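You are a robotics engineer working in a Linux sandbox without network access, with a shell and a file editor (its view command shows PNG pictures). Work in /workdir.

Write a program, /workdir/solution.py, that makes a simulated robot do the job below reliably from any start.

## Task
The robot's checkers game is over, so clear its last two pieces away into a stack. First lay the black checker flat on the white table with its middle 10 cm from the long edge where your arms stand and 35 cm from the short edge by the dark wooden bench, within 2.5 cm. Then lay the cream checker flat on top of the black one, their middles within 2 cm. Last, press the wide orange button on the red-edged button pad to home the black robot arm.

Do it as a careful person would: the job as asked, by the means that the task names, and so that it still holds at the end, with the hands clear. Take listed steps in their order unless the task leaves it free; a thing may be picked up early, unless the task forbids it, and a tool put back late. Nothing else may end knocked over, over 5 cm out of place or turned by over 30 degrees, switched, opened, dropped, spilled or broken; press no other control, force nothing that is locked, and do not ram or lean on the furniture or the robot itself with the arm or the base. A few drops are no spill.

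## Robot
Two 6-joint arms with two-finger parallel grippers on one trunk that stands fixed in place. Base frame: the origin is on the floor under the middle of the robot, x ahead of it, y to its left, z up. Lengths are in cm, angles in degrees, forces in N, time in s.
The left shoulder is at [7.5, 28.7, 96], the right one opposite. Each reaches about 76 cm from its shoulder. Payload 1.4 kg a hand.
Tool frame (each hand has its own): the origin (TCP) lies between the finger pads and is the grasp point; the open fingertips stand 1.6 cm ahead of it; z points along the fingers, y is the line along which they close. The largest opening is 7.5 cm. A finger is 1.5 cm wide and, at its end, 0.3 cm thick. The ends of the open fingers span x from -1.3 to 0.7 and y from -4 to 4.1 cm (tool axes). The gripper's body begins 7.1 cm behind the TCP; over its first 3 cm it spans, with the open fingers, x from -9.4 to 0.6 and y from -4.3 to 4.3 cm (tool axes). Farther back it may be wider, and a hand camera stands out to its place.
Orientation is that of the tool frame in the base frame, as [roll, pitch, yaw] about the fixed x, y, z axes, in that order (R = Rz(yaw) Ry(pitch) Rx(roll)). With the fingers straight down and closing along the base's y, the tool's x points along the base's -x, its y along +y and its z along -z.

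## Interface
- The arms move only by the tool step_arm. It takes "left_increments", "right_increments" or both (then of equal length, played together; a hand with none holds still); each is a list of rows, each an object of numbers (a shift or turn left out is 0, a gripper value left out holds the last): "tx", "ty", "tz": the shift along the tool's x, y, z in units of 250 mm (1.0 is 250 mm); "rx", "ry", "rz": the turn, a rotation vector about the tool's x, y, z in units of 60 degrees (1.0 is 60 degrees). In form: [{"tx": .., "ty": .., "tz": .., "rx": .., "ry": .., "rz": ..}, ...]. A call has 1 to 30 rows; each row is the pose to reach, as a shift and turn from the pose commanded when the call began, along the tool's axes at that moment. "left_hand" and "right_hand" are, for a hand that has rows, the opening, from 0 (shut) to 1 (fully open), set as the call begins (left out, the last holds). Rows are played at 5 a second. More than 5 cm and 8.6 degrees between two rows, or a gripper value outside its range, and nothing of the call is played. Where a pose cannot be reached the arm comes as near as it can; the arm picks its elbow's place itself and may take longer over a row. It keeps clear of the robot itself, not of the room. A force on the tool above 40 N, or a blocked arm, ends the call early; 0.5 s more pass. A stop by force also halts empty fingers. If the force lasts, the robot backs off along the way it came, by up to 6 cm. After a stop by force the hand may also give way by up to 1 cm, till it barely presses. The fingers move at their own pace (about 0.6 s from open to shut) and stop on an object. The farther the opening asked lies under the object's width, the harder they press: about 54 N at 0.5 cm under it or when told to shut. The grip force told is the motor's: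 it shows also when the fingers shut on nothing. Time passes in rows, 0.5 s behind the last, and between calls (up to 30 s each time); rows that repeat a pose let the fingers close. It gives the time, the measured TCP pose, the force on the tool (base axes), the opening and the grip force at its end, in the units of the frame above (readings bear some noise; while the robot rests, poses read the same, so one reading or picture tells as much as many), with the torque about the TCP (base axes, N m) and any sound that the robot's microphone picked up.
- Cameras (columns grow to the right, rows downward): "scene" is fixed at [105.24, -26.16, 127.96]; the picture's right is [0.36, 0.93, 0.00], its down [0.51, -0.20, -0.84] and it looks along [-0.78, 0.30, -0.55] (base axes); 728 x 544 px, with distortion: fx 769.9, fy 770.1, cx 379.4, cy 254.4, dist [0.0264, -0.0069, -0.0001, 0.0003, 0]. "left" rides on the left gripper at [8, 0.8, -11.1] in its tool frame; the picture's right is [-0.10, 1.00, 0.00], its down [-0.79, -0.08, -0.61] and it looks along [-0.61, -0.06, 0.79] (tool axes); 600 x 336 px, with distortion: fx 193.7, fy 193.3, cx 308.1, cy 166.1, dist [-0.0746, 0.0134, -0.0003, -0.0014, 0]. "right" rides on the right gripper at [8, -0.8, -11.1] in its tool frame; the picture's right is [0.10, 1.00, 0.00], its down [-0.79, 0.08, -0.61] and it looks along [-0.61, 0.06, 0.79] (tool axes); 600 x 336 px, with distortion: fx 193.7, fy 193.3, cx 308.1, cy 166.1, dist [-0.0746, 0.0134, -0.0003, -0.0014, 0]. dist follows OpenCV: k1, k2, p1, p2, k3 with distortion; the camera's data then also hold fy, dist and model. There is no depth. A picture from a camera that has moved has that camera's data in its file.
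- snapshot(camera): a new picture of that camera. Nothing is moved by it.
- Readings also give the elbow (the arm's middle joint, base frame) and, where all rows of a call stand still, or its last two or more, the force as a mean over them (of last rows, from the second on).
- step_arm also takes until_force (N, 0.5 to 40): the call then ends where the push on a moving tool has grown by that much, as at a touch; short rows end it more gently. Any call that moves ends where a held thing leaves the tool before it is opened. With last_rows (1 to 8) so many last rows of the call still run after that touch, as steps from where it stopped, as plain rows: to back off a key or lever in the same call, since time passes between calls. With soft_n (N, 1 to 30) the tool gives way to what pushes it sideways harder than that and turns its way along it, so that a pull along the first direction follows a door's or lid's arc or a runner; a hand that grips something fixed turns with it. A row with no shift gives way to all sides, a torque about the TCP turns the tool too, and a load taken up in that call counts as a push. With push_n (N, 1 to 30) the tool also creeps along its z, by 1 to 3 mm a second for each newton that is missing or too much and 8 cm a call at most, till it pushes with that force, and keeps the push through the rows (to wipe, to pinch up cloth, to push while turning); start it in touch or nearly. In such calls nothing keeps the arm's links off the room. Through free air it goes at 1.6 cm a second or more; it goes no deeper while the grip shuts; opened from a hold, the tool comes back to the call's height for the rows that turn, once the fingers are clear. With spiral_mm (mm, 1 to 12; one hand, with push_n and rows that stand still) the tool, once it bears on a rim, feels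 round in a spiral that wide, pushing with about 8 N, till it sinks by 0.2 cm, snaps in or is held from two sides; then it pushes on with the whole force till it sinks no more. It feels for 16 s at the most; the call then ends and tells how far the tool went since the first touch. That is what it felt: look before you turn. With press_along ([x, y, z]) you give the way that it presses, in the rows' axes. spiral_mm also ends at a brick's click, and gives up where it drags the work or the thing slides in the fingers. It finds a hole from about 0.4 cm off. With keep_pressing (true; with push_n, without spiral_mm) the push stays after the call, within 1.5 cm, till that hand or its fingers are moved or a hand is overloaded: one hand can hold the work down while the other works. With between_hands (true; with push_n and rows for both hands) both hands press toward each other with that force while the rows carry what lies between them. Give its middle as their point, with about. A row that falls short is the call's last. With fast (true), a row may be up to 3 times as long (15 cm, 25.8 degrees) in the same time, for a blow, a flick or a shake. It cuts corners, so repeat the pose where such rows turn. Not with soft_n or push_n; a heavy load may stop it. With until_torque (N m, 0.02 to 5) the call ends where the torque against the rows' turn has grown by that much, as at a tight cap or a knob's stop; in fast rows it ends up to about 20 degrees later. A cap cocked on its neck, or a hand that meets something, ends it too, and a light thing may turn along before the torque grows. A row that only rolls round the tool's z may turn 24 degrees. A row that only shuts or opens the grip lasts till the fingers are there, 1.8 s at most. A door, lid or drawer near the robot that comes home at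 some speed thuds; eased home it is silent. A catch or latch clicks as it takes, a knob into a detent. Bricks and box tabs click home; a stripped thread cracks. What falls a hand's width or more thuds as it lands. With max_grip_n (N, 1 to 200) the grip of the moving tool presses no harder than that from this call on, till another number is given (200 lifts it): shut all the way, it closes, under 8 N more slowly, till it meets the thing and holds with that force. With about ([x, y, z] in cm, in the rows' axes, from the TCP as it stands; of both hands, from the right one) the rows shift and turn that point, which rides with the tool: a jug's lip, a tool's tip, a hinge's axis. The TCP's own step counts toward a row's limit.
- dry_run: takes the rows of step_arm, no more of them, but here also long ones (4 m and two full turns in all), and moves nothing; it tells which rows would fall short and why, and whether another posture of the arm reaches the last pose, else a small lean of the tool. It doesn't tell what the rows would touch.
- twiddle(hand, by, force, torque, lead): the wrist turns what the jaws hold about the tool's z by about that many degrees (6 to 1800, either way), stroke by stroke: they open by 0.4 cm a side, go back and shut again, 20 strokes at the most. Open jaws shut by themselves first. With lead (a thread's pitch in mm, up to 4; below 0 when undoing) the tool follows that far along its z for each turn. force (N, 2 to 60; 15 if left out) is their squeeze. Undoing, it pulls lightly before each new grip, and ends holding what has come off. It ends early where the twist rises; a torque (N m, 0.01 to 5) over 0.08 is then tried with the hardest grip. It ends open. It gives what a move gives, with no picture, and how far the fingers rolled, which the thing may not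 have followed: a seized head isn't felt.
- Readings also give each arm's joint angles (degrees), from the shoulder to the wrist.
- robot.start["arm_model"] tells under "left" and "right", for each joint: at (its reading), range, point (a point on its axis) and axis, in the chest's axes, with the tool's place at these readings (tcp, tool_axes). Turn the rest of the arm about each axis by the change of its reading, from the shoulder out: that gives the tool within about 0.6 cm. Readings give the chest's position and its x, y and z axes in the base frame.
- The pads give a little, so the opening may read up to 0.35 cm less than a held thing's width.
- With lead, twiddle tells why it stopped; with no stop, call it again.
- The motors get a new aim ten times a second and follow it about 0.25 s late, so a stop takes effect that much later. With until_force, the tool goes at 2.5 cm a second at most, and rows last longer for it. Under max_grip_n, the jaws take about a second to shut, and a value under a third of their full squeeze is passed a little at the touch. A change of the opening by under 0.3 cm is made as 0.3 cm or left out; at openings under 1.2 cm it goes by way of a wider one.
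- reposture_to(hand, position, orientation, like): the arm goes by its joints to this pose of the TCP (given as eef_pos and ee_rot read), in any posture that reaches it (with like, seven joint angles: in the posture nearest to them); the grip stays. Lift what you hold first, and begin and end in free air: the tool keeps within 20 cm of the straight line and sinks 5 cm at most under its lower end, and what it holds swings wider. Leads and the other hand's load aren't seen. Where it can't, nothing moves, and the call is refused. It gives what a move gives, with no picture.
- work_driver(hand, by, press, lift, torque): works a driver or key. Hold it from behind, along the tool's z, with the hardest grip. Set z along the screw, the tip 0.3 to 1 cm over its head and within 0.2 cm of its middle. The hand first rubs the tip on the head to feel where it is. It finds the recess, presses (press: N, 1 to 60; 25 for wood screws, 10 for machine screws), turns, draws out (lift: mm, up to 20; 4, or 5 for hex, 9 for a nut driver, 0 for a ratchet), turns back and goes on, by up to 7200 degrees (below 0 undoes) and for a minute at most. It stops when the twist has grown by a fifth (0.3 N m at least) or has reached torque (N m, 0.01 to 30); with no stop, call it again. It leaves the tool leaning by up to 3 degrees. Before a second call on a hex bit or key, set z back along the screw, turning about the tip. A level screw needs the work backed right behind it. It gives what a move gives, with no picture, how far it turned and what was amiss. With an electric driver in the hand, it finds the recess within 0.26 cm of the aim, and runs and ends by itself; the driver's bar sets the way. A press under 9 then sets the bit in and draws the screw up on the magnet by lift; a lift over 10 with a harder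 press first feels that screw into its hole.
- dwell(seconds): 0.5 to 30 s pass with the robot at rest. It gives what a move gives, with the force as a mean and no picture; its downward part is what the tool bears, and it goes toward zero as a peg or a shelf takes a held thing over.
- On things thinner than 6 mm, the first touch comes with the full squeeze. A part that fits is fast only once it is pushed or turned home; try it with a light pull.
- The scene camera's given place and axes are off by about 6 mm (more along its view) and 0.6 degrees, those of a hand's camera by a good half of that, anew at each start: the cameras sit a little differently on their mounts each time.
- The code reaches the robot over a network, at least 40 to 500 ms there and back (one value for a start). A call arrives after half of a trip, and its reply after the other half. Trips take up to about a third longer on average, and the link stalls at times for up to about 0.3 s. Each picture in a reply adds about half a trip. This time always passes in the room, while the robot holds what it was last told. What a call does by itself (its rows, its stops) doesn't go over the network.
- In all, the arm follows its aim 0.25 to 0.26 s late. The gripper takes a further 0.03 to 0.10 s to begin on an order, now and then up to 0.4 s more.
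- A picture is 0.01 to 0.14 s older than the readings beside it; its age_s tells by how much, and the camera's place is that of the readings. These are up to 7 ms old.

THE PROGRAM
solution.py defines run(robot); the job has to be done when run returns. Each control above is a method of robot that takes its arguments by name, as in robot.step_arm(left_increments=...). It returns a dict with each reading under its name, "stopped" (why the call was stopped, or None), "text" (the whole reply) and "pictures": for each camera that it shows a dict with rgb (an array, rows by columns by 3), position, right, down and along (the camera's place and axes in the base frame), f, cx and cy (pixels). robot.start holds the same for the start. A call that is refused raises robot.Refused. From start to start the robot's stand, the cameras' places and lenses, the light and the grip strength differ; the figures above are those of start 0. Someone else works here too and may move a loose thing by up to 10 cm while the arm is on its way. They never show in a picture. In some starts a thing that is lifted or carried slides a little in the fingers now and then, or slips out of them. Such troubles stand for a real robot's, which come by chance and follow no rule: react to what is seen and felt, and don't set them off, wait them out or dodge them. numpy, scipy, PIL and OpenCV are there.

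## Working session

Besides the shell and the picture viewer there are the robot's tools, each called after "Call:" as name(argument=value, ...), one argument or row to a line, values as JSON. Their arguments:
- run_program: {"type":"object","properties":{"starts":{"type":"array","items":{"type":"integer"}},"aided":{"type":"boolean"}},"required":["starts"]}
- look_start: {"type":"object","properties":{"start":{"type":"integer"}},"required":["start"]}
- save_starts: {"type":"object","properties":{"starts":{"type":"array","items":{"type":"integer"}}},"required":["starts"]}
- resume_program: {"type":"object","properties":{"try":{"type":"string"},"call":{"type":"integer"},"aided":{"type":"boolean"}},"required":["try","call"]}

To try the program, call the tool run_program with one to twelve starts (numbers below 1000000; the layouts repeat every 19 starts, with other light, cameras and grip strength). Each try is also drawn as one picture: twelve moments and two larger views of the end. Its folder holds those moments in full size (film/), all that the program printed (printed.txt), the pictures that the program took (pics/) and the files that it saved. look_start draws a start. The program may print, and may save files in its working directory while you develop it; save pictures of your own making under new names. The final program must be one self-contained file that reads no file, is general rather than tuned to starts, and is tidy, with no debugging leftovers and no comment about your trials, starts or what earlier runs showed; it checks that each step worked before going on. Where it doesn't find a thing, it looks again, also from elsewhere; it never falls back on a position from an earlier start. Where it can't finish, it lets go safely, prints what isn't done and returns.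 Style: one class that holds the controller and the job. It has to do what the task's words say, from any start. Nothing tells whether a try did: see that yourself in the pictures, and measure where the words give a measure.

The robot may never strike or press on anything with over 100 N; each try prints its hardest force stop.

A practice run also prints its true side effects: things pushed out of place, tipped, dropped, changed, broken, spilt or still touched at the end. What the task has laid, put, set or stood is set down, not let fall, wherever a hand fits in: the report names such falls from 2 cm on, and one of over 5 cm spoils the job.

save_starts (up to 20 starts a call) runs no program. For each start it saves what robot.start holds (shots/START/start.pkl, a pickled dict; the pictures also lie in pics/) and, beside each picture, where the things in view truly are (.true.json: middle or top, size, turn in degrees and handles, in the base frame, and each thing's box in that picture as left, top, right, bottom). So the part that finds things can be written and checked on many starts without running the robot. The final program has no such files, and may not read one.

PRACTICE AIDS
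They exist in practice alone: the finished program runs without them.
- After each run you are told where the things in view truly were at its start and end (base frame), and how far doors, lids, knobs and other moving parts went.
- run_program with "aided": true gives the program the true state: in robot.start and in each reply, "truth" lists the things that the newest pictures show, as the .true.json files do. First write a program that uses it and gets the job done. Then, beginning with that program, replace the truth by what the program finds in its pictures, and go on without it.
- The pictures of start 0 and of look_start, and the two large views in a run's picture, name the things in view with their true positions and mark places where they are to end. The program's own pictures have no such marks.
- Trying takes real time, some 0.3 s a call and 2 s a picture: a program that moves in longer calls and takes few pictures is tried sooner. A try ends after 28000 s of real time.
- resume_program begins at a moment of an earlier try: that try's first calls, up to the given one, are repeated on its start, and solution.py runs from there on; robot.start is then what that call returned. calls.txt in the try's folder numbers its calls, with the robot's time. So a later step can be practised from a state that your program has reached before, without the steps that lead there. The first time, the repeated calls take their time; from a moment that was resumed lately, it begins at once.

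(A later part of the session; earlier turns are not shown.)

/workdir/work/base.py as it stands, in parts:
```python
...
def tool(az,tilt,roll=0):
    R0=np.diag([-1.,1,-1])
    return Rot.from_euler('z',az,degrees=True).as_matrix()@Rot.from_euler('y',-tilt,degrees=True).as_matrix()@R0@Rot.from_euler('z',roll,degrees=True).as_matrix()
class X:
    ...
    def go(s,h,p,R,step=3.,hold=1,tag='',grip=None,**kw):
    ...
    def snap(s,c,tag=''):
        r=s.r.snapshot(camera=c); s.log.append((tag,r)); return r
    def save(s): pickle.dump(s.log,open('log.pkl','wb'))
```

View /workdir/runs/003_start8/film.png

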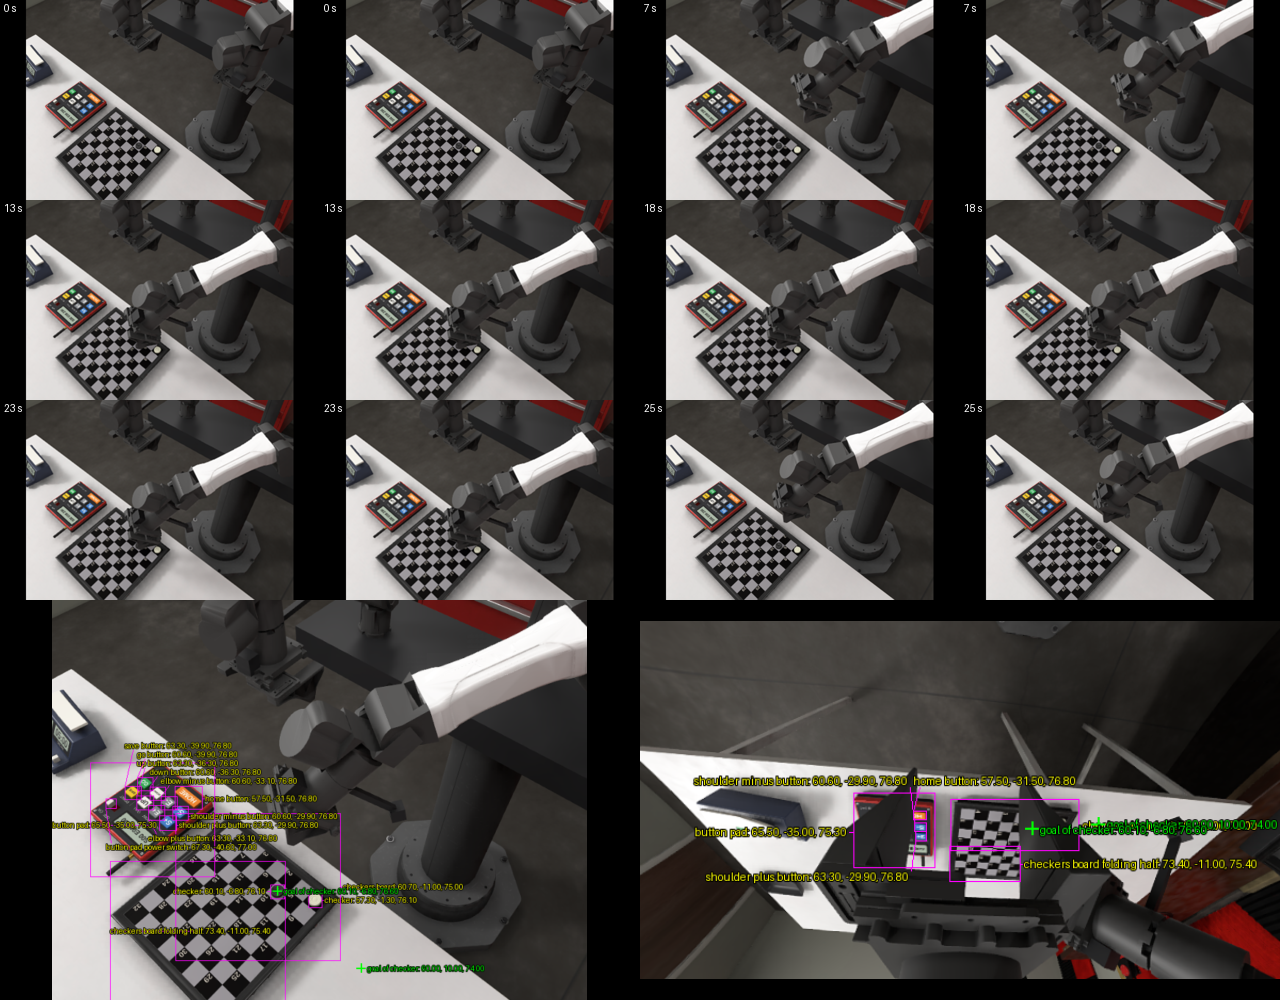

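```bash
cd /workdir; cat work/base.py > solution.py; cat >> solution.py <<'EOF'
def run(robot):
    x=X(robot)
    try:
        things=robot.start['truth']
        ch=sorted({tuple(t['centre']) for t in things if t['name']=='checker'},key=lambda c:c[1])
        b=np.array(ch[0]); c=np.array(ch[1]); g=np.array([b[0]-.1,b[1]+16.8,74])
        az=lambda p:np.degrees(np.arctan2(p[1]-30,p[0]-6))
        d=np.hypot(b[0]-6,b[1]-30)
        tilt=np.clip((d-49)*2.6,10,44)
        x.go('left',[44,g[1]+3,92],tool(0,0),tag='view1',grip=1.); x.snap('left')
        x.go('left',[44,g[1]-8,88],tool(-10,0),tag='view2'); x.snap('left')
        for h,back,gr in ((10,4,1.),(6,1,0.),(3,0,.55),(1.6,0,.55)):
            R=tool(az(b),tilt); u=np.array([np.cos(np.radians(az(b))),np.sin(np.radians(az(b))),0])
            x.go('left',b+[0,0,h]-back*u-R@[.3,0,1.4],R,tag=f'over{h}',grip=gr,step=2,hold=3); x.snap('left')
        x.snap('scene')
        p,R=x.cmd['left']
        x.go('left',p+[0,0,5],R,tag='up')
        R=tool(az(g),tilt)
        x.go('left',g+[0,0,6]-R@[.3,0,1.4],R,tag='goal6'); x.snap('left')
        x.go('left',g+[0,0,2]-R@[.3,0,1.4],R,tag='goal2',grip=.28,hold=3); x.snap('left')
        x.snap('scene')
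    finally:
        x.save()
EOF
```

```text
(no output)
```

Call:
run_program(
  starts=[8,1,5],
  aided=true,
)

```text
start 8: the program ran to its end; ended at 18 s after 19 calls; force stops 0; side effects: none; picture: runs/004_start8/film.png
truly, at the start (base frame, cm): checker middle [60.1, -6.8, 76.1], turned 0.0 degrees; white table top [90.3, -19.0, 74.0], turned 0.0 degrees; checker middle [57.3, -1.3, 76.1], turned 0.0 degrees; home button middle [57.5, -31.5, 76.8], slid to -0.0 (shut 0.0, open 0.2); shoulder minus button middle [60.6, -29.9, 76.8], slid to -0.0 (shut 0.0, open 0.2); elbow minus button middle [60.6, -33.1, 76.8], slid to -0.0 (shut 0.0, open 0.2); shoulder plus button middle [63.3, -29.9, 76.8], slid to -0.0 (shut 0.0, open 0.2); checkers board middle [60.7, -11.0, 75.0], turned 0.0 degrees; down button middle [60.6, -36.3, 76.8], slid to -0.0 (shut 0.0, open 0.2); elbow plus button middle [63.3, -33.1, 76.8], slid to -0.0 (shut 0.0, open 0.2); go button middle [60.6, -39.9, 76.8], slid to -0.0 (shut 0.0, open 0.2); up button middle [63.3, -36.3, 76.8], slid to -0.0 (shut 0.0, open 0.2); button pad middle [65.5, -35.0, 75.3], turned -90.0 degrees; save button middle [63.3, -39.9, 76.8], slid to -0.0 (shut 0.0, open 0.2); button pad power switch middle [67.3, -40.6, 77.0], slid to 1.2 (shut 0.0, open 1.2); checkers board folding half middle [73.4, -11.0, 75.4], turned to 0.0 degrees (shut 180.0, open 0.0)
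truly, at the end (base frame, cm): checker middle [60.1, -6.8, 76.1], turned 0.0 degrees; white table top [90.3, -19.0, 74.0], turned 0.0 degrees; checker middle [57.3, -1.3, 76.1], turned 0.0 degrees; home button middle [57.5, -31.5, 76.8], slid to -0.0 (shut 0.0, open 0.2); checkers board middle [60.7, -11.0, 75.0], turned 0.0 degrees; checkers board folding half middle [73.4, -11.0, 75.4], turned to 0.0 degrees (shut 180.0, open 0.0); shoulder minus button middle [60.6, -29.9, 76.8], slid to -0.0 (shut 0.0, open 0.2); elbow minus button middle [60.6, -33.1, 76.8], slid to -0.0 (shut 0.0, open 0.2); shoulder plus button middle [63.3, -29.9, 76.8], slid to -0.0 (shut 0.0, open 0.2); down button middle [60.6, -36.3, 76.8], slid to -0.0 (shut 0.0, open 0.2); elbow plus button middle [63.3, -33.1, 76.8], slid to -0.0 (shut 0.0, open 0.2); go button middle [60.6, -39.9, 76.8], slid to -0.0 (shut 0.0, open 0.2); up button middle [63.3, -36.3, 76.8], slid to -0.0 (shut 0.0, open 0.2); button pad middle [65.5, -35.0, 75.3], turned -90.0 degrees; save button middle [63.3, -39.9, 76.8], slid to -0.0 (shut 0.0, open 0.2); button pad power switch middle [67.3, -40.6, 77.0], slid to 1.2 (shut 0.0, open 1.2)
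truly, parts that move: home button slides from 0 (shut) to 2 (open) mm: -0 at the start, -0 to -0 on the way, -0 at the end; shoulder minus button slides from 0 (shut) to 2 (open) mm: -0 at the start, -0 to -0 on the way, -0 at the end; elbow minus button slides from 0 (shut) to 2 (open) mm: -0 at the start, -0 to -0 on the way, -0 at the end; shoulder plus button slides from 0 (shut) to 2 (open) mm: -0 at the start, -0 to -0 on the way, -0 at the end; down button slides from 0 (shut) to 2 (open) mm: -0 at the start, -0 to -0 on the way, -0 at the end; elbow plus button slides from 0 (shut) to 2 (open) mm: -0 at the start, -0 to -0 on the way, -0 at the end; go button slides from 0 (shut) to 2 (open) mm: -0 at the start, -0 to -0 on the way, -0 at the end; up button slides from 0 (shut) to 2 (open) mm: -0 at the start, -0 to -0 on the way, -0 at the end
view1 t 1.8 cmd [44. 13. 92.] err [-0.15 -0.11  0.23] rot [-0.4 -0.4 -0.1] F [-6.9, 1.9, -2.2] w 7.49 0.0 q [22.0, 43.5, 0.0, 57.7, 78.3, 89.8, 21.9] None []
view2 t 3.6 cmd [44.  2. 88.] err [-0.17  0.02  0.47] rot [-0.79 -0.47 -0.2 ] F [-4.1, 2.1, -0.3] w 7.49 0.0 q [34.2, 66.1, 0.0, 24.2, 88.8, 89.7, 24.0] None []
over10 t 6.8 cmd [56.19 -4.14 87.33] err [-0.24 -0.01 -0.85] rot [0.51 0.76 0.32] F [5.1, -4.9, 1.1] w 7.49 0.0 q [34.4, 52.6, 0.0, 61.9, 23.7, 90.3, 0.4] None []
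over6 t 8.8 cmd [58.67 -5.83 83.33] err [-0.06 -0.14  0.6 ] rot [-0.39 -0.44 -0.04] F [-7.8, 4.7, 0.5] w 0.0 38.4 q [34.4, 62.8, 0.0, 49.2, 24.6, 90.0, 0.1] None []
over3 t 10.6 cmd [59.5  -6.39 80.33] err [-0.38  0.02  0.31] rot [ 0.12  0.3  -0.04] F [-6.4, 4.5, 1.1] w 4.12 0.1 q [34.4, 68.6, 0.0, 45.0, 24.0, 90.1, 0.1] None []
over1.6 t 12.2 cmd [59.5  -6.39 78.93] err [-0.07 -0.21  0.85] rot [-0.33 -0.36 -0.04] F [-4.2, 3.0, 2.0] w 4.12 0.0 q [34.4, 69.7, 0.0, 45.0, 22.0, 90.1, 0.2] None []
up t 13.8 cmd [59.5  -6.39 83.93] err [-0.63  0.24 -1.77] rot [ 0.9   1.46 -0.04] F [-1.2, 0.1, -2.0] w 4.12 0.1 q [34.4, 68.3, 0.0, 41.4, 29.4, 90.0, 0.1] None []
goal6 t 15.8 cmd [59.32 10.25 81.23] err [-0.12  0.03 -0.79] rot [0.46 0.81 0.16] F [6.1, -2.5, -1.3] w 4.12 0.0 q [20.4, 48.8, 0.0, 83.7, 5.7, 90.3, 0.1] None []
goal2 t 17.6 cmd [59.32 10.25 77.23] err [ 0.46 -0.24  0.95] rot [-0.27 -1.16  0.26] F [2.0, -0.4, 1.3] w 2.15 0.0 q [20.5, 51.8, 0.0, 85.0, -0.7, 90.4, 0.2] None []

start 1: the program ran to its end; ended at 18 s after 19 calls; force stops 0; side effects: none; picture: runs/004_start1/film.png
truly, at the start (base frame, cm): checker middle [50.1, 13.2, 76.1], turned 0.0 degrees; checker middle [47.3, 18.7, 76.1], turned 0.0 degrees; home button middle [47.5, -11.5, 76.8], slid to -0.0 (shut 0.0, open 0.2); shoulder minus button middle [50.6, -9.9, 76.8], slid to -0.0 (shut 0.0, open 0.2); elbow minus button middle [50.6, -13.1, 76.8], slid to -0.0 (shut 0.0, open 0.2); checkers board middle [50.7, 9.0, 75.0], turned 0.0 degrees; down button middle [50.6, -16.3, 76.8], slid to -0.0 (shut 0.0, open 0.2); shoulder plus button middle [53.3, -9.9, 76.8], slid to -0.0 (shut 0.0, open 0.2); elbow plus button middle [53.3, -13.1, 76.8], slid to -0.0 (shut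 0.0, open 0.2); go button middle [50.6, -19.9, 76.8], slid to -0.0 (shut 0.0, open 0.2); up button middle [53.3, -16.3, 76.8], slid to -0.0 (shut 0.0, open 0.2); button pad middle [55.5, -15.0, 75.3], turned -90.0 degrees; save button middle [53.3, -19.9, 76.8], slid to -0.0 (shut 0.0, open 0.2); button pad power switch middle [57.3, -20.6, 77.0], slid to 1.2 (shut 0.0, open 1.2); checkers board folding half middle [63.4, 9.0, 75.4], turned to 0.0 degrees (shut 180.0, open 0.0)
truly, at the end (base frame, cm): checker middle [50.1, 13.2, 76.1], turned 0.0 degrees; white table top [80.3, 1.0, 74.0], turned 0.0 degrees; checker middle [47.3, 18.7, 76.1], turned 0.0 degrees; home button middle [47.5, -11.5, 76.8], slid to -0.0 (shut 0.0, open 0.2); checkers board middle [50.7, 9.0, 75.0], turned 0.0 degrees; checkers board folding half middle [63.4, 9.0, 75.4], turned to 0.0 degrees (shut 180.0, open 0.0); shoulder minus button middle [50.6, -9.9, 76.8], slid to -0.0 (shut 0.0, open 0.2); elbow minus button middle [50.6, -13.1, 76.8], slid to -0.0 (shut 0.0, open 0.2); down button middle [50.6, -16.3, 76.8], slid to -0.0 (shut 0.0, open 0.2); shoulder plus button middle [53.3, -9.9, 76.8], slid to -0.0 (shut 0.0, open 0.2); elbow plus button middle [53.3, -13.1, 76.8], slid to -0.0 (shut 0.0, open 0.2); go button middle [50.6, -19.9, 76.8], slid to -0.0 (shut 0.0, open 0.2); up button middle [53.3, -16.3, 76.8], slid to -0.0 (shut 0.0, open 0.2); button pad middle [55.5, -15.0, 75.3], turned -90.0 degrees; save button middle [53.3, -19.9, 76.8], slid to -0.0 (shut 0.0, open 0.2); button pad power switch middle [57.3, -20.6, 77.0], slid to 1.2 (shut 0.0, open 1.2)
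truly, parts that move: home button slides from 0 (shut) to 2 (open) mm: -0 at the start, -0 to -0 on the way, -0 at the end; shoulder minus button slides from 0 (shut) to 2 (open) mm: -0 at the start, -0 to -0 on the way, -0 at the end; elbow minus button slides from 0 (shut) to 2 (open) mm: -0 at the start, -0 to -0 on the way, -0 at the end; down button slides from 0 (shut) to 2 (open) mm: -0 at the start, -0 to -0 on the way, -0 at the end; shoulder plus button slides from 0 (shut) to 2 (open) mm: -0 at the start, -0 to -0 on the way, -0 at the end; elbow plus button slides from 0 (shut) to 2 (open) mm: -0 at the start, -0 to -0 on the way, -0 at the end; go button slides from 0 (shut) to 2 (open) mm: -0 at the start, -0 to -0 on the way, -0 at the end; up button slides from 0 (shut) to 2 (open) mm: -0 at the start, -0 to -0 on the way, -0 at the end
view1 t 2.0 cmd [44. 33. 92.] err [-0.12 -0.04  0.16] rot [ 0.  -0.2  0.2] F [-6.0, -0.3, -1.4] w 7.51 0.1 q [-4.0, 34.9, 0.0, 72.2, 72.7, 90.0, -3.9] None []
view2 t 3.9 cmd [44. 22. 88.] err [-0.12  0.03  0.39] rot [-0.27 -0.36 -0.3 ] F [-1.0, 0.4, 1.2] w 7.51 0.0 q [11.6, 37.6, 0.0, 76.3, 65.7, 89.8, 1.3] None []
over10 t 6.2 cmd [46.41 14.61 87.53] err [-0.29  0.03  0.31] rot [-0.35 -0.08  0.3 ] F [-3.1, 2.0, 0.7] w 7.51 0.0 q [20.8, 37.9, 0.0, 76.3, 55.6, 89.8, 0.3] None []
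over6 t 8.2 cmd [49.21 13.54 83.53] err [-0.22  0.06  0.32] rot [-0.15  0.16 -0.08] F [-5.6, 2.1, 0.9] w 0.0 40.6 q [20.8, 47.9, 0.0, 68.2, 54.0, 89.8, 0.0] None []
over3 t 10.1 cmd [50.15 13.18 80.53] err [-0.2   0.11  0.41] rot [-0.11  0.26  0.02] F [-5.3, 1.2, 0.0] w 4.16 0.1 q [20.7, 52.5, 0.0, 66.7, 51.0, 89.8, 0.0] None []
over1.6 t 11.8 cmd [50.15 13.18 79.13] err [ 0.21 -0.02  0.73] rot [-0.4  -0.49  0.02] F [-1.5, 0.4, 2.1] w 4.16 0.0 q [20.7, 53.5, 0.0, 67.3, 48.6, 89.8, 0.0] None []
up t 13.5 cmd [50.15 13.18 84.13] err [-0.36  0.16 -0.94] rot [0.3  1.06 0.04] F [-1.1, -0.6, -3.2] w 4.16 0.1 q [20.8, 51.6, 0.0, 63.0, 56.4, 89.9, 0.0] None []
goal6 t 15.5 cmd [50.05 30.   81.43] err [-0.22 -0.1  -0.29] rot [0.1  0.6  0.12] F [5.2, 0.1, -0.2] w 4.16 0.1 q [0.2, 45.1, 0.0, 79.7, 45.8, 90.1, 0.2] None []
goal2 t 17.4 cmd [50.05 30.   77.43] err [ 0.31 -0.12  0.63] rot [ 0.1  -0.6   0.12] F [0.2, -0.5, 0.9] w 2.05 0.1 q [0.2, 48.1, 0.0, 81.9, 39.4, 90.1, 0.3] None []

start 5: the program ran to its end; ended at 18 s after 19 calls; force stops 0; side effects: none; picture: runs/004_start5/film.png
truly, at the start (base frame, cm): checker middle [60.1, 3.2, 76.1], turned 0.0 degrees; checker middle [57.3, 8.7, 76.1], turned 0.0 degrees; home button middle [57.5, -21.5, 76.8], slid to -0.0 (shut 0.0, open 0.2); shoulder minus button middle [60.6, -19.9, 76.8], slid to -0.0 (shut 0.0, open 0.2); elbow minus button middle [60.6, -23.1, 76.8], slid to -0.0 (shut 0.0, open 0.2); down button middle [60.6, -26.3, 76.8], slid to -0.0 (shut 0.0, open 0.2); shoulder plus button middle [63.3, -19.9, 76.8], slid to -0.0 (shut 0.0, open 0.2); elbow plus button middle [63.3, -23.1, 76.8], slid to -0.0 (shut 0.0, open 0.2); go button middle [60.6, -29.9, 76.8], slid to -0.0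 (shut 0.0, open 0.2); checkers board middle [60.7, -1.0, 75.0], turned 0.0 degrees; up button middle [63.3, -26.3, 76.8], slid to -0.0 (shut 0.0, open 0.2); button pad middle [65.5, -25.0, 75.3], turned -90.0 degrees; save button middle [63.3, -29.9, 76.8], slid to -0.0 (shut 0.0, open 0.2); button pad power switch middle [67.3, -30.6, 77.0], slid to 1.2 (shut 0.0, open 1.2); checkers board folding half middle [73.4, -1.0, 75.4], turned to 0.0 degrees (shut 180.0, open 0.0)
truly, at the end (base frame, cm): checker middle [60.1, 3.2, 76.1], turned 0.0 degrees; white table top [90.3, -9.0, 74.0], turned 0.0 degrees; checker middle [57.3, 8.7, 76.1], turned 0.0 degrees; home button middle [57.5, -21.5, 76.8], slid to -0.0 (shut 0.0, open 0.2); checkers board middle [60.7, -1.0, 75.0], turned 0.0 degrees; checkers board folding half middle [73.4, -1.0, 75.4], turned to 0.0 degrees (shut 180.0, open 0.0); shoulder minus button middle [60.6, -19.9, 76.8], slid to -0.0 (shut 0.0, open 0.2); elbow minus button middle [60.6, -23.1, 76.8], slid to -0.0 (shut 0.0, open 0.2); down button middle [60.6, -26.3, 76.8], slid to -0.0 (shut 0.0, open 0.2); shoulder plus button middle [63.3, -19.9, 76.8], slid to -0.0 (shut 0.0, open 0.2); elbow plus button middle [63.3, -23.1, 76.8], slid to -0.0 (shut 0.0, open 0.2); go button middle [60.6, -29.9, 76.8], slid to -0.0 (shut 0.0, open 0.2); up button middle [63.3, -26.3, 76.8], slid to -0.0 (shut 0.0, open 0.2); button pad middle [65.5, -25.0, 75.3], turned -90.0 degrees; save button middle [63.3, -29.9, 76.8], slid to -0.0 (shut 0.0, open 0.2); button pad power switch middle [67.3, -30.6, 77.0], slid to 1.2 (shut 0.0, open 1.2)
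truly, parts that move: home button slides from 0 (shut) to 2 (open) mm: -0 at the start, -0 to -0 on the way, -0 at the end; shoulder minus button slides from 0 (shut) to 2 (open) mm: -0 at the start, -0 to -0 on the way, -0 at the end; elbow minus button slides from 0 (shut) to 2 (open) mm: -0 at the start, -0 to -0 on the way, -0 at the end; down button slides from 0 (shut) to 2 (open) mm: -0 at the start, -0 to -0 on the way, -0 at the end; shoulder plus button slides from 0 (shut) to 2 (open) mm: -0 at the start, -0 to -0 on the way, -0 at the end; elbow plus button slides from 0 (shut) to 2 (open) mm: -0 at the start, -0 to -0 on the way, -0 at the end; go button slides from 0 (shut) to 2 (open) mm: -0 at the start, -0 to -0 on the way, -0 at the end; up button slides from 0 (shut) to 2 (open) mm: -0 at the start, -0 to -0 on the way, -0 at the end
view1 t 1.6 cmd [44. 23. 92.] err [-0.09  0.23  0.24] rot [ 0.2 -0.4  0. ] F [-6.1, 0.3, -2.4] w 7.5 0.2 q [9.2, 35.9, 0.0, 70.2, 73.4, 90.3, 9.3] None []
view2 t 3.4 cmd [44. 12. 88.] err [-0.04  0.07  0.33] rot [-0.17 -0.38 -0.2 ] F [-9.6, 5.6, -1.2] w 7.5 0.0 q [23.9, 45.7, 0.0, 62.6, 71.2, 90.0, 13.7] None []
over10 t 6.3 cmd [56.13  5.17 87.47] err [0.27 0.15 0.47] rot [-0.11 -0.42  0.3 ] F [0.6, -1.0, 0.9] w 7.5 0.1 q [26.1, 51.7, 0.0, 55.2, 43.1, 90.2, 0.0] None []
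over6 t 8.3 cmd [58.82  3.83 83.47] err [0.24 0.1  0.59] rot [-0.45 -0.92  0.25] F [-6.8, 5.1, -1.1] w 0.0 43.9 q [26.2, 62.7, 0.0, 43.5, 43.2, 90.1, 0.1] None []
over3 t 10.2 cmd [59.71  3.39 80.47] err [0.04 0.15 0.58] rot [-0.22 -0.25  0.1 ] F [-7.8, 3.6, 0.4] w 4.16 0.1 q [26.2, 68.5, 0.0, 38.9, 42.7, 89.9, -0.1] None []
over1.6 t 11.8 cmd [59.71  3.39 79.07] err [ 0.31 -0.    1.07] rot [-0.53 -0.88  0.  ] F [1.2, 1.4, 2.7] w 4.16 0.0 q [26.2, 69.2, 0.0, 39.7, 40.4, 89.9, 0.0] None []
up t 13.4 cmd [59.71  3.39 84.07] err [0.21 0.11 0.37] rot [-0.36 -0.52  0.1 ] F [-6.7, 3.9, -1.0] w 4.16 0.0 q [26.2, 69.1, 0.0, 30.1, 50.6, 89.9, -0.1] None []
goal6 t 15.5 cmd [59.58 20.08 81.37] err [-0.36  0.08 -0.77] rot [0.14 1.27 0.04] F [7.3, -1.2, -1.3] w 4.16 0.2 q [10.5, 52.0, 0.0, 71.2, 28.5, 90.0, 0.1] None []
goal2 t 17.3 cmd [59.58 20.08 77.37] err [ 0.31 -0.12  0.79] rot [-0.13 -0.71  0.09] F [-2.5, -0.7, 1.2] w 2.06 0.2 q [10.6, 54.4, 0.0, 73.4, 21.9, 90.0, 0.1] None []
```

```bash
cd /workdir; cat > work/mont.py <<'EOF'
import sys, pickle, numpy as np
from PIL import Image, ImageDraw
def mont(ims,cols,path,labels=None,scale=1):
    ims=[Image.fromarray(np.asarray(i)) for i in ims]
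    if scale!=1: ims=[i.resize((int(i.width*scale),int(i.height*scale)),Image.BICUBIC) for i in ims]
    w=max(i.width for i in ims); h=max(i.height for i in ims)
    W=Image.new('RGB',(w*cols,h*((len(ims)+cols-1)//cols)))
    for k,i in enumerate(ims):
        if labels: ImageDraw.Draw(i).text((4,4),str(labels[k]),fill='yellow')
        W.paste(i,((k%cols)*w,(k//cols)*h))
    W.save(path)
EOF
python3 - <<'EOF'
import sys; sys.path.insert(0,'/workdir/work')
from mont import *
for n in (8,1):
    L=pickle.load(open(f'/workdir/runs/004_start{n}/log.pkl','rb'))
    ims=[];lab=[]
    for i,(t,r) in enumerate(L[1:],1):
        if 'left' in r.get('pictures',{}): ims.append(r['pictures']['left']['rgb']); lab.append(L[i-1][0])
    mont(ims,3,f'/workdir/work/h{n}.png',lab)
EOF
```

```text
(no output)
```

View /workdir/work/h8.png

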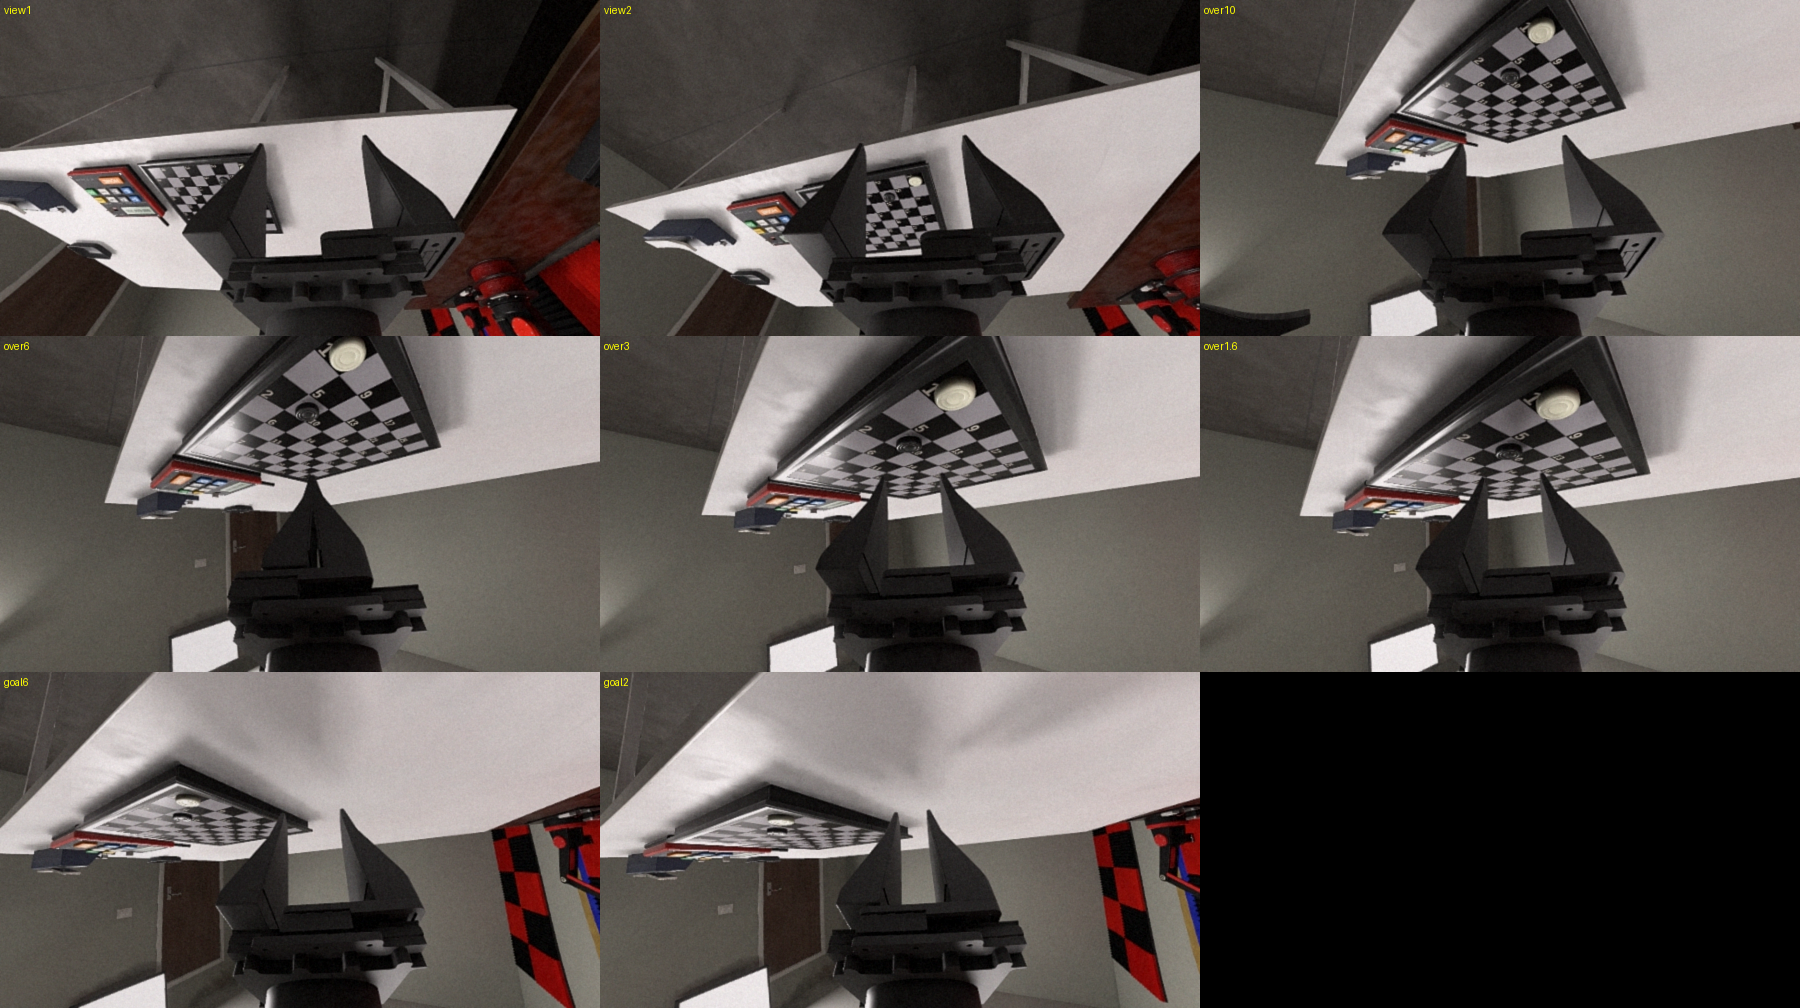

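View /workdir/work/h1.png

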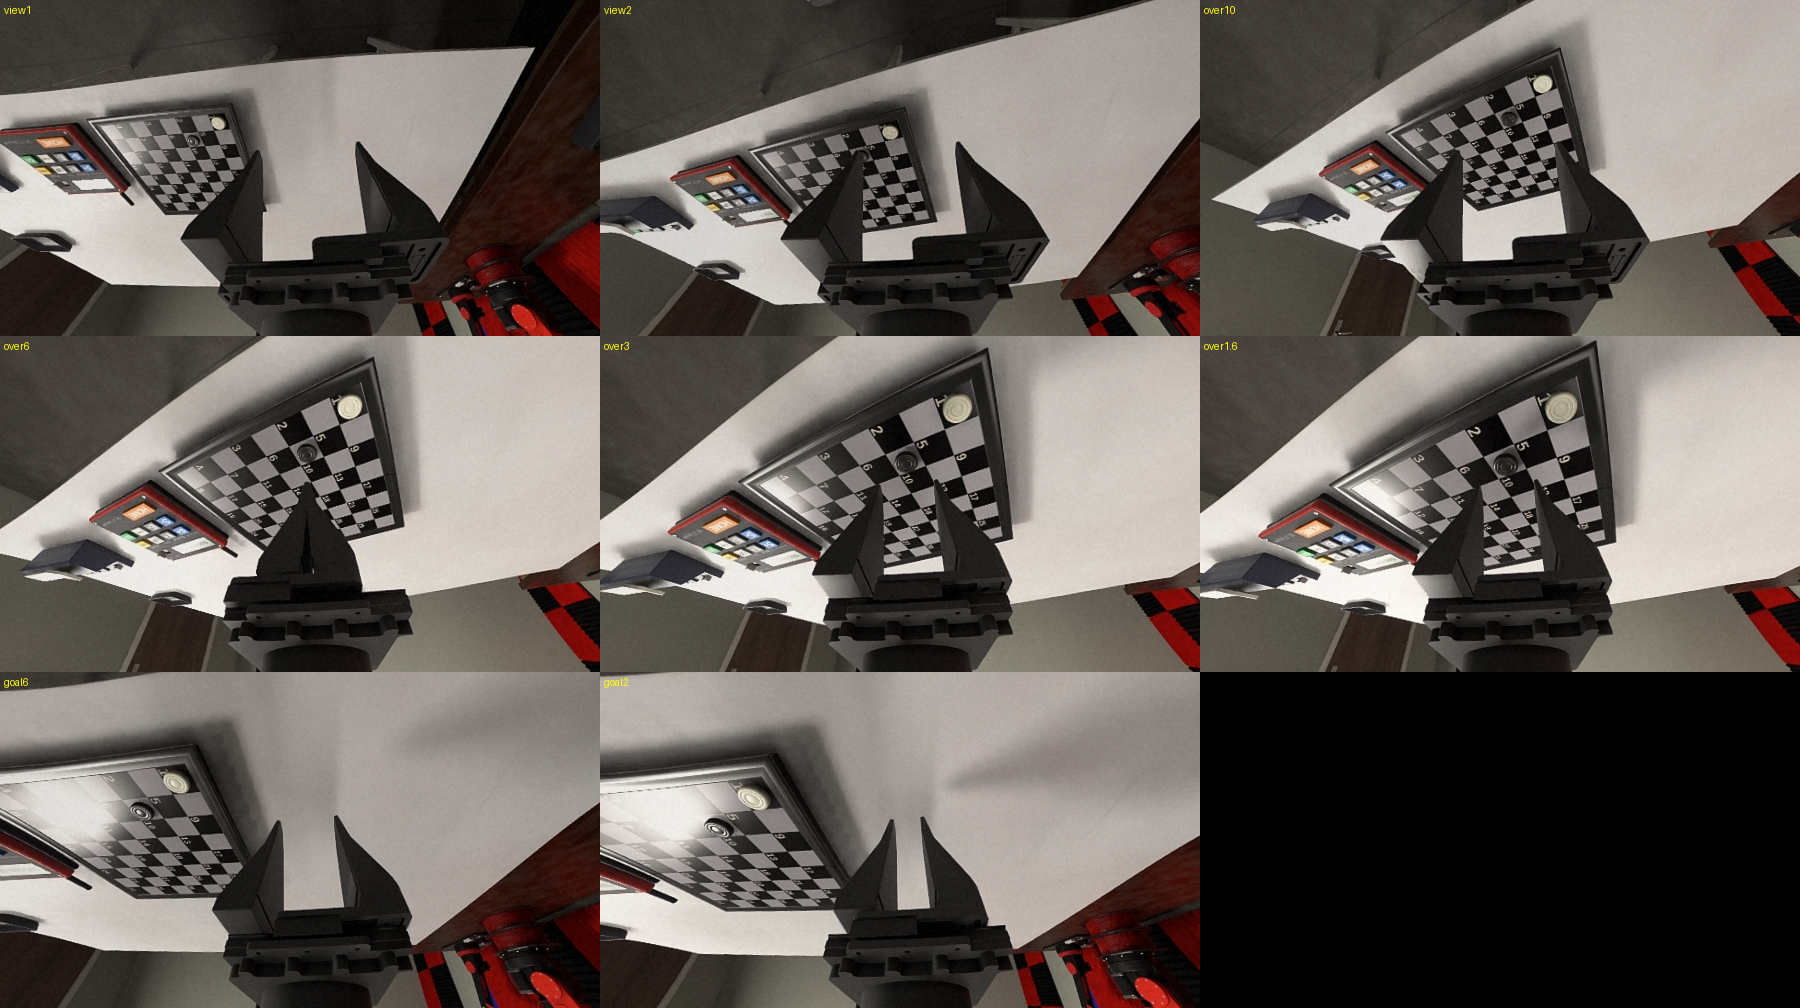

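```bash
cd /workdir; cat > work/geo.py <<'EOF'
import cv2, numpy as np
from types import SimpleNamespace
from scipy.spatial.transform import Rotation as Rot
from scipy import ndimage
def view_of(pic):
    rgb=np.asarray(pic['rgb'],np.uint8)
    u,_,vt=np.linalg.svd(np.column_stack([pic['right'],pic['down'],pic['along']]))
    K=np.array([[pic['f'],0,pic['cx']],[0,pic.get('fy',pic['f']),pic['cy']],[0,0,1.]])
    return SimpleNamespace(rgb=rgb,grey=rgb.astype(np.float32).mean(2),p=np.array(pic['position'],float),R=u@vt,K=K,dist=np.array(pic.get('dist',np.zeros(5)),float))
def pixels(v,c):
    z=np.maximum(c[...,2],1e-3); x,y=np.clip(c[...,0]/z,-3,3),np.clip(c[...,1]/z,-3,3)
    k1,k2,p1,p2,k3=v.dist; r2=x*x+y*y; g=1+r2*(k1+r2*(k2+r2*k3))
    return np.stack([v.K[0,0]*(x*g+2*p1*x*y+p2*(r2+2*x*x))+v.K[0,2], v.K[1,1]*(y*g+p1*(r2+2*y*y)+2*p2*x*y)+v.K[1,2]],-1)
def project(v,P): return pixels(v,(np.asarray(P)-v.p)@v.R)
def rect(v,x0,x1,y0,y1,z,res):
    X,Y=np.meshgrid(np.arange(x0,x1,res),np.arange(y0,y1,res),indexing='ij')
    uv=project(v,np.stack([X,Y,np.full_like(X,z)],-1)).astype(np.float32)
    return cv2.remap(v.rgb,uv[...,0],uv[...,1],cv2.INTER_CUBIC)
EOF
python3 - <<'EOF'
import sys; sys.path.insert(0,'/workdir/work')
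from mont import *; from geo import *
s=pickle.load(open('/workdir/shots/13/start.pkl','rb')); v=view_of(s['pictures']['scene'])
a=rect(v,42,80,-32,22,75.8,.05)
s=pickle.load(open('/workdir/shots/10/start.pkl','rb'))
im=Image.fromarray(s['pictures']['scene']['rgb']).crop((90,0,330,150)).resize((1080,675),Image.BICUBIC).point(lambda x:min(255,x*2))
mont([a,np.array(im)],2,'/workdir/work/z.png')
EOF
```

```text
(no output)
```

View /workdir/work/z.png

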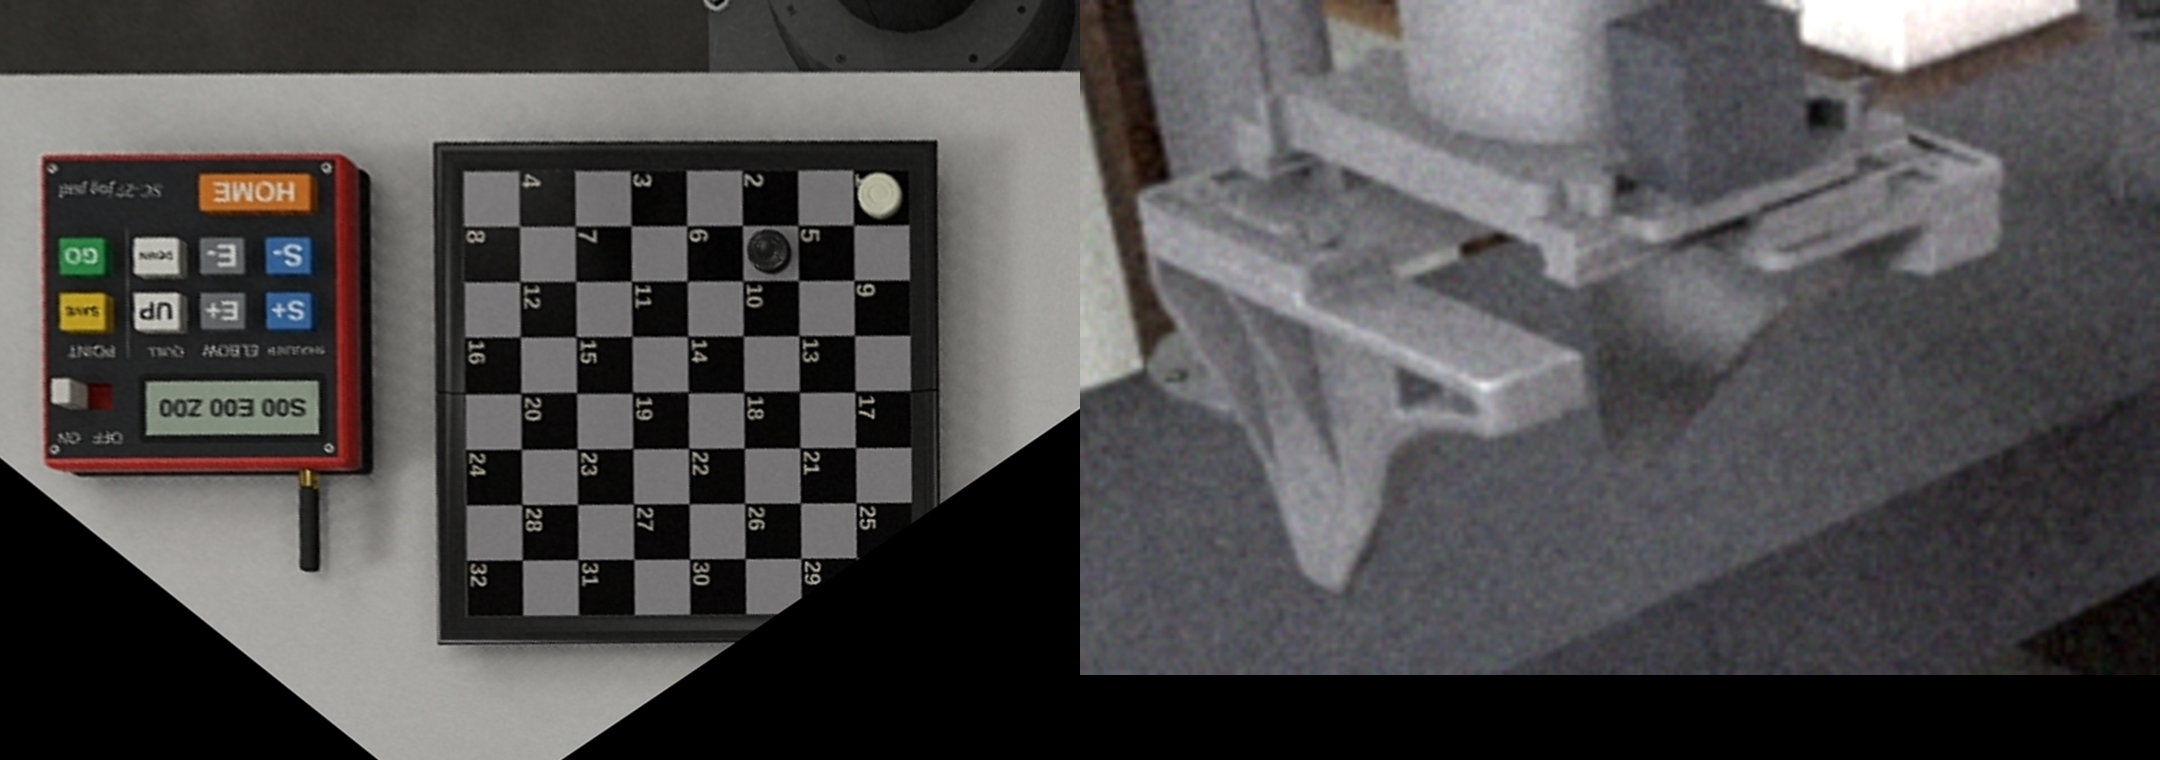

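```bash
cd /workdir; cat > work/board.py <<'EOF'
from geo import *
SQUARE=2.78
def turn(deg,axis='z'): return Rot.from_euler(axis,deg,degrees=True).as_matrix()
def spin(v): return Rot.from_rotvec(v,degrees=True).as_matrix()
def posed(v,p,R): return SimpleNamespace(**{**vars(v),'p':p,'R':R})
def sample(img,uv):
    uv=np.asarray(uv,np.float32); flat=uv.reshape(-1,uv.shape[-2],2)
    out=cv2.remap(img,flat[...,0],flat[...,1],cv2.INTER_LINEAR,borderMode=cv2.BORDER_CONSTANT,borderValue=0)
    return out.reshape(uv.shape[:-1]+img.shape[2:])
def open_mask(v,tcp=None,Rt=None,width=None):
    m=np.zeros(v.grey.shape,np.float32); m[2:-2,2:-2]=1
    if tcp is not None:
        w=width/2
        for s in (-1,1):
            pts=np.array([[x,s*(w+y),z] for x,y,z in [(.5,-.1,1.7),(.5,.4,1.7),(-.9,-.1,1.7),(1.6,-.1,-6),(1.6,2.4,-6),(-3,-.1,-6),(1.,1.5,-2)]])
            cv2.fillConvexPoly(m,cv2.convexHull(np.round(project(v,tcp+pts@Rt.T)).astype(np.int32)),0)
        pts=np.array([[x,y,z] for x,z in((-4,-6.3),(2,-6.3),(1,-12)) for y in(-5,5)])
        cv2.fillConvexPoly(m,cv2.convexHull(np.round(project(v,tcp+pts@Rt.T)).astype(np.int32)),0)
    return m
def match_board(v,centre,yaw,reach):
    n=8; cell=SQUARE/n; r=int(reach/cell); half=3*n+r+2
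    g=np.arange(-half,half+1)*cell
    X,Y=np.meshgrid(g,g,indexing='ij')
    uv=project(v,centre+np.stack([X,Y,0*X],-1)@turn(yaw).T)
    img=np.log(cv2.blur(sample(v.grey,uv),(3,3))+25); ok=sample(v.mask,uv)>.99
    a,b,c,d=img[:-4,:-4],img[4:,4:],img[:-4,4:],img[4:,:-4]
    ok=ok[:-4,:-4]&ok[4:,4:]&ok[:-4,4:]&ok[4:,:-4]
    fit=[ok*(np.clip(s/.4,0,1)-.35) for s in (np.minimum(a,b)-np.maximum(c,d),np.minimum(c,d)-np.maximum(a,b))]
    score=sum(fit[(i+j)%2][i*n:i*n+2*r+1,j*n:j*n+2*r+1] for i in range(7) for j in range(7))
    score=cv2.blur(score.astype(np.float32),(3,3))
    i,j=np.unravel_index(score.argmax(),score.shape)
    return score[i,j],turn(yaw)@np.array([i-r,j-r,0])*cell
def board_edges():
    P,N=[],[]
    for i in range(8):
        for j in range(8):
            if (i+j)%2: continue
            mid=np.array([i-3.5,j-3.5,0])
            for n in np.array([[1,0,0],[-1,0,0],[0,1,0],[0,-1,0]]):
                for t in (-.27,0,.27):
                    P.append((mid-n/2+t*np.cross(n,[0,0,1]))*SQUARE); N.append(n)
    return np.array(P),np.array(N,float)
def align(v,centre,yaw,spans=(1.,.7,.5,.4)):
    P,N=board_edges(); P=centre+P@turn(yaw).T; N=N@turn(yaw).T; T=np.cross(N,[0,0,1])
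    grey=cv2.GaussianBlur(v.grey,(0,0),.6)
    k=np.linspace(-1,1,25)
    for span in spans:
        uv=project(v,P); t=project(v,P+.1*T)-uv; t/=np.linalg.norm(t,axis=1,keepdims=True)+1e-9
        n=t[:,::-1]*[1,-1]; scale=np.sum((project(v,P+.1*N)-uv)*n,1)*10; n*=np.sign(scale)[:,None]; scale=np.abs(scale)
        half=np.maximum(scale*span,2.)
        line=uv[:,None]+(half[:,None]*k)[...,None]*n[:,None]
        prof=sum(sample(grey,line+s*t[:,None]) for s in(-1,0,1))/3
        grad=np.gradient(prof,axis=1)/(half[:,None]/12)
        b=grad.argmax(1); ar=np.arange(len(b))
        w=np.clip(grad-.6*grad.max(1,keepdims=True),0,None)*(np.abs(np.arange(25)-b[:,None])*half[:,None]/12<2)
        off=(w*k).sum(1)/(w.sum(1)+1e-9)*half
        usable=(sample(v.mask,line).min(1)>.99)&(scale*SQUARE>4.5)
        good=usable&(b>1)&(b<23)&(grad[ar,b]>4)&(prof[:,-4:].mean(1)>prof[:,:4].mean(1)+8)
        if good.sum()<30: return None
        Pg,ng,target=P[good],n[good],(uv+off[:,None]*n)[good]
        def moved(x): return posed(v,centre+spin(x[:3])@(v.p-centre)+x[3:],spin(x[:3])@v.R)
        def res(x): return np.sum((project(moved(x),Pg)-target)*ng,1)
        sol=least_squares(res,np.zeros(6),loss='cauchy',f_scale=span*span*1.5,diff_step=None)
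        v=moved(sol.x); inl=np.abs(sol.fun)<.6
    v.quality=(int(inl.sum()),int(usable.sum()),float(np.sqrt(np.mean(sol.fun[inl]**2))))
    v.dbg=(target,inl,sol.fun,Pg)
    return v
from scipy.optimize import least_squares
def find_board(v,z=75.8):
    c0=np.array([62,0,z]); best=max(((*match_board(v,c0,y,40),y) for y in range(-90,90,4)),key=lambda t:t[0])
    return best[0],c0+best[1],best[2]
def draw(v,centre,yaw):
    im=cv2.resize(v.rgb,None,fx=2,fy=2,interpolation=cv2.INTER_CUBIC)
    im[cv2.resize(v.mask,None,fx=2,fy=2)<.5,2]=110
    if hasattr(v,'dbg'):
        for t,i in zip(*v.dbg[:2]): cv2.circle(im,tuple(np.round(t*2+.5).astype(int)),1,(0,255,0) if i else (255,0,0),-1)
    return im
EOF
cat > work/t1.py <<'EOF'
import sys,time,json; sys.path.insert(0,'/workdir/work')
from mont import *; from board import *
np.set_printoptions(precision=2,suppress=True,linewidth=200)
for n in range(19):
    s=pickle.load(open(f'/workdir/shots/{n}/start.pkl','rb')); v=view_of(s['pictures']['scene']); v.mask=open_mask(v)
    b=[t for t in json.load(open(f'/workdir/shots/{n}/pics/000_scene.true.json'))['things'] if t['name']=='checkers board'][0]['centre']
    true=np.array([b[0]+6.3,b[1],75.8])
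    t=time.time(); sc,c,y=find_board(v); t=time.time()-t
    w=align(v,c,y)
    Rb=v.R@w.R.T; cb=v.p+Rb@(c-w.p)
    print(n,round(sc,1),c-true,y,w.quality,'board by given cam',cb-true,Rot.from_matrix(Rb@turn(y)).as_rotvec(degrees=True),round(t,1))
EOF
python3 work/t1.py
```

```text
0 15.6 [-2.57  0.44  0.  ] -90 (265, 317, 0.17265783328179832) board by given cam [-3.2   0.52 -0.75] [  0.05   0.18 -90.07] 0.3
1 21.8 [ 2.86 -0.58  0.  ] -2 (381, 384, 0.17700071596179973) board by given cam [ 1.67 -0.39 -1.3 ] [-0.74 -0.48 -0.53] 0.3
2 12.1 [0.16 0.14 0.  ] 2 (277, 281, 0.18906148274966744) board by given cam [-0.26 -0.26 -0.75] [ 0.36  0.31 -0.1 ] 0.4
3 14.3 [-0.19  0.53  0.  ] -2 (285, 289, 0.181662736308723) board by given cam [-0.93 -0.01 -0.99] [ 0.05  0.56 -0.51] 0.4
4 22.4 [ 2.43 -0.31  0.  ] -90 (347, 384, 0.1417309728494053) board by given cam [ 2.59 -0.44  0.38] [ -0.45   0.12 -89.8 ] 0.3
5 17.4 [-3.61  1.35  0.  ] -90 (279, 330, 0.19548547175998685) board by given cam [-3.95  1.22 -0.58] [  0.3    0.79 -90.54] 0.3
6 16.8 [ 2.3  -0.18  0.  ] -90 (248, 249, 0.18109357162906603) board by given cam [ 2.36 -0.09  0.39] [ -0.59   0.31 -90.43] 0.3
7 13.0 [-1.6 -1.3  0. ] -90 (232, 288, 0.16838108396050822) board by given cam [-2.15 -1.29 -0.78] [ -0.63  -0.75 -89.79] 0.3
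8 22.2 [ 2.64 -0.12  0.  ] -90 (331, 369, 0.17669887587536875) board by given cam [ 2.41 -0.72 -0.87] [ -0.02   0.22 -89.63] 0.3
9 13.6 [0.32 0.7  0.  ] 2 (259, 260, 0.17846938184327227) board by given cam [-0.56  0.76 -0.98] [ 0.17 -0.03 -0.21] 0.3
10 22.3 [0.72 0.58 0.  ] -2 (380, 382, 0.2179421846455033) board by given cam [0.62 0.32 0.02] [-0.12  0.3  -0.57] 0.3
11 11.6 [0.45 0.2  0.  ] -2 (232, 236, 0.1819381839491706) board by given cam [-0.42 -0.17 -1.2 ] [ 0.21 -0.31 -0.16] 0.3
12 14.7 [0.8 0.1 0. ] -2 (262, 264, 0.19086957726892037) board by given cam [ 0.98 -0.01  0.55] [-0.22 -0.11 -0.45] 0.3
13 23.1 [ 2.43 -1.57  0.  ] -90 (327, 349, 0.1739270991581958) board by given cam [ 2.37 -1.62 -0.1 ] [ -0.51  -0.15 -89.6 ] 0.3
14 16.0 [-0.64 -0.68  0.  ] 2 (250, 254, 0.18214268252666282) board by given cam [-0.53 -0.78  0.25] [-0.09  0.6   0.5 ] 0.2
15 17.6 [-1.85  0.41  0.  ] 2 (264, 270, 0.19016348373327682) board by given cam [-1.57  0.28  0.3 ] [0.31 0.71 0.28] 0.2
16 13.5 [0.08 0.   0.  ] 2 (256, 260, 0.21275990101770134) board by given cam [ 0.27 -0.07  0.39] [-0.28  0.53  0.13] 0.4
17 21.6 [ 0.25 -0.44  0.  ] -2 (383, 384, 0.16090724875279888) board by given cam [ 0.09 -0.47  0.02] [-0.38  0.4  -0.41] 0.4
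18 15.3 [-2.57  0.23  0.  ] -90 (256, 303, 0.20200809655856597) board by given cam [-2.86  0.13 -0.09] [  0.08   0.02 -89.79] 0.4
```

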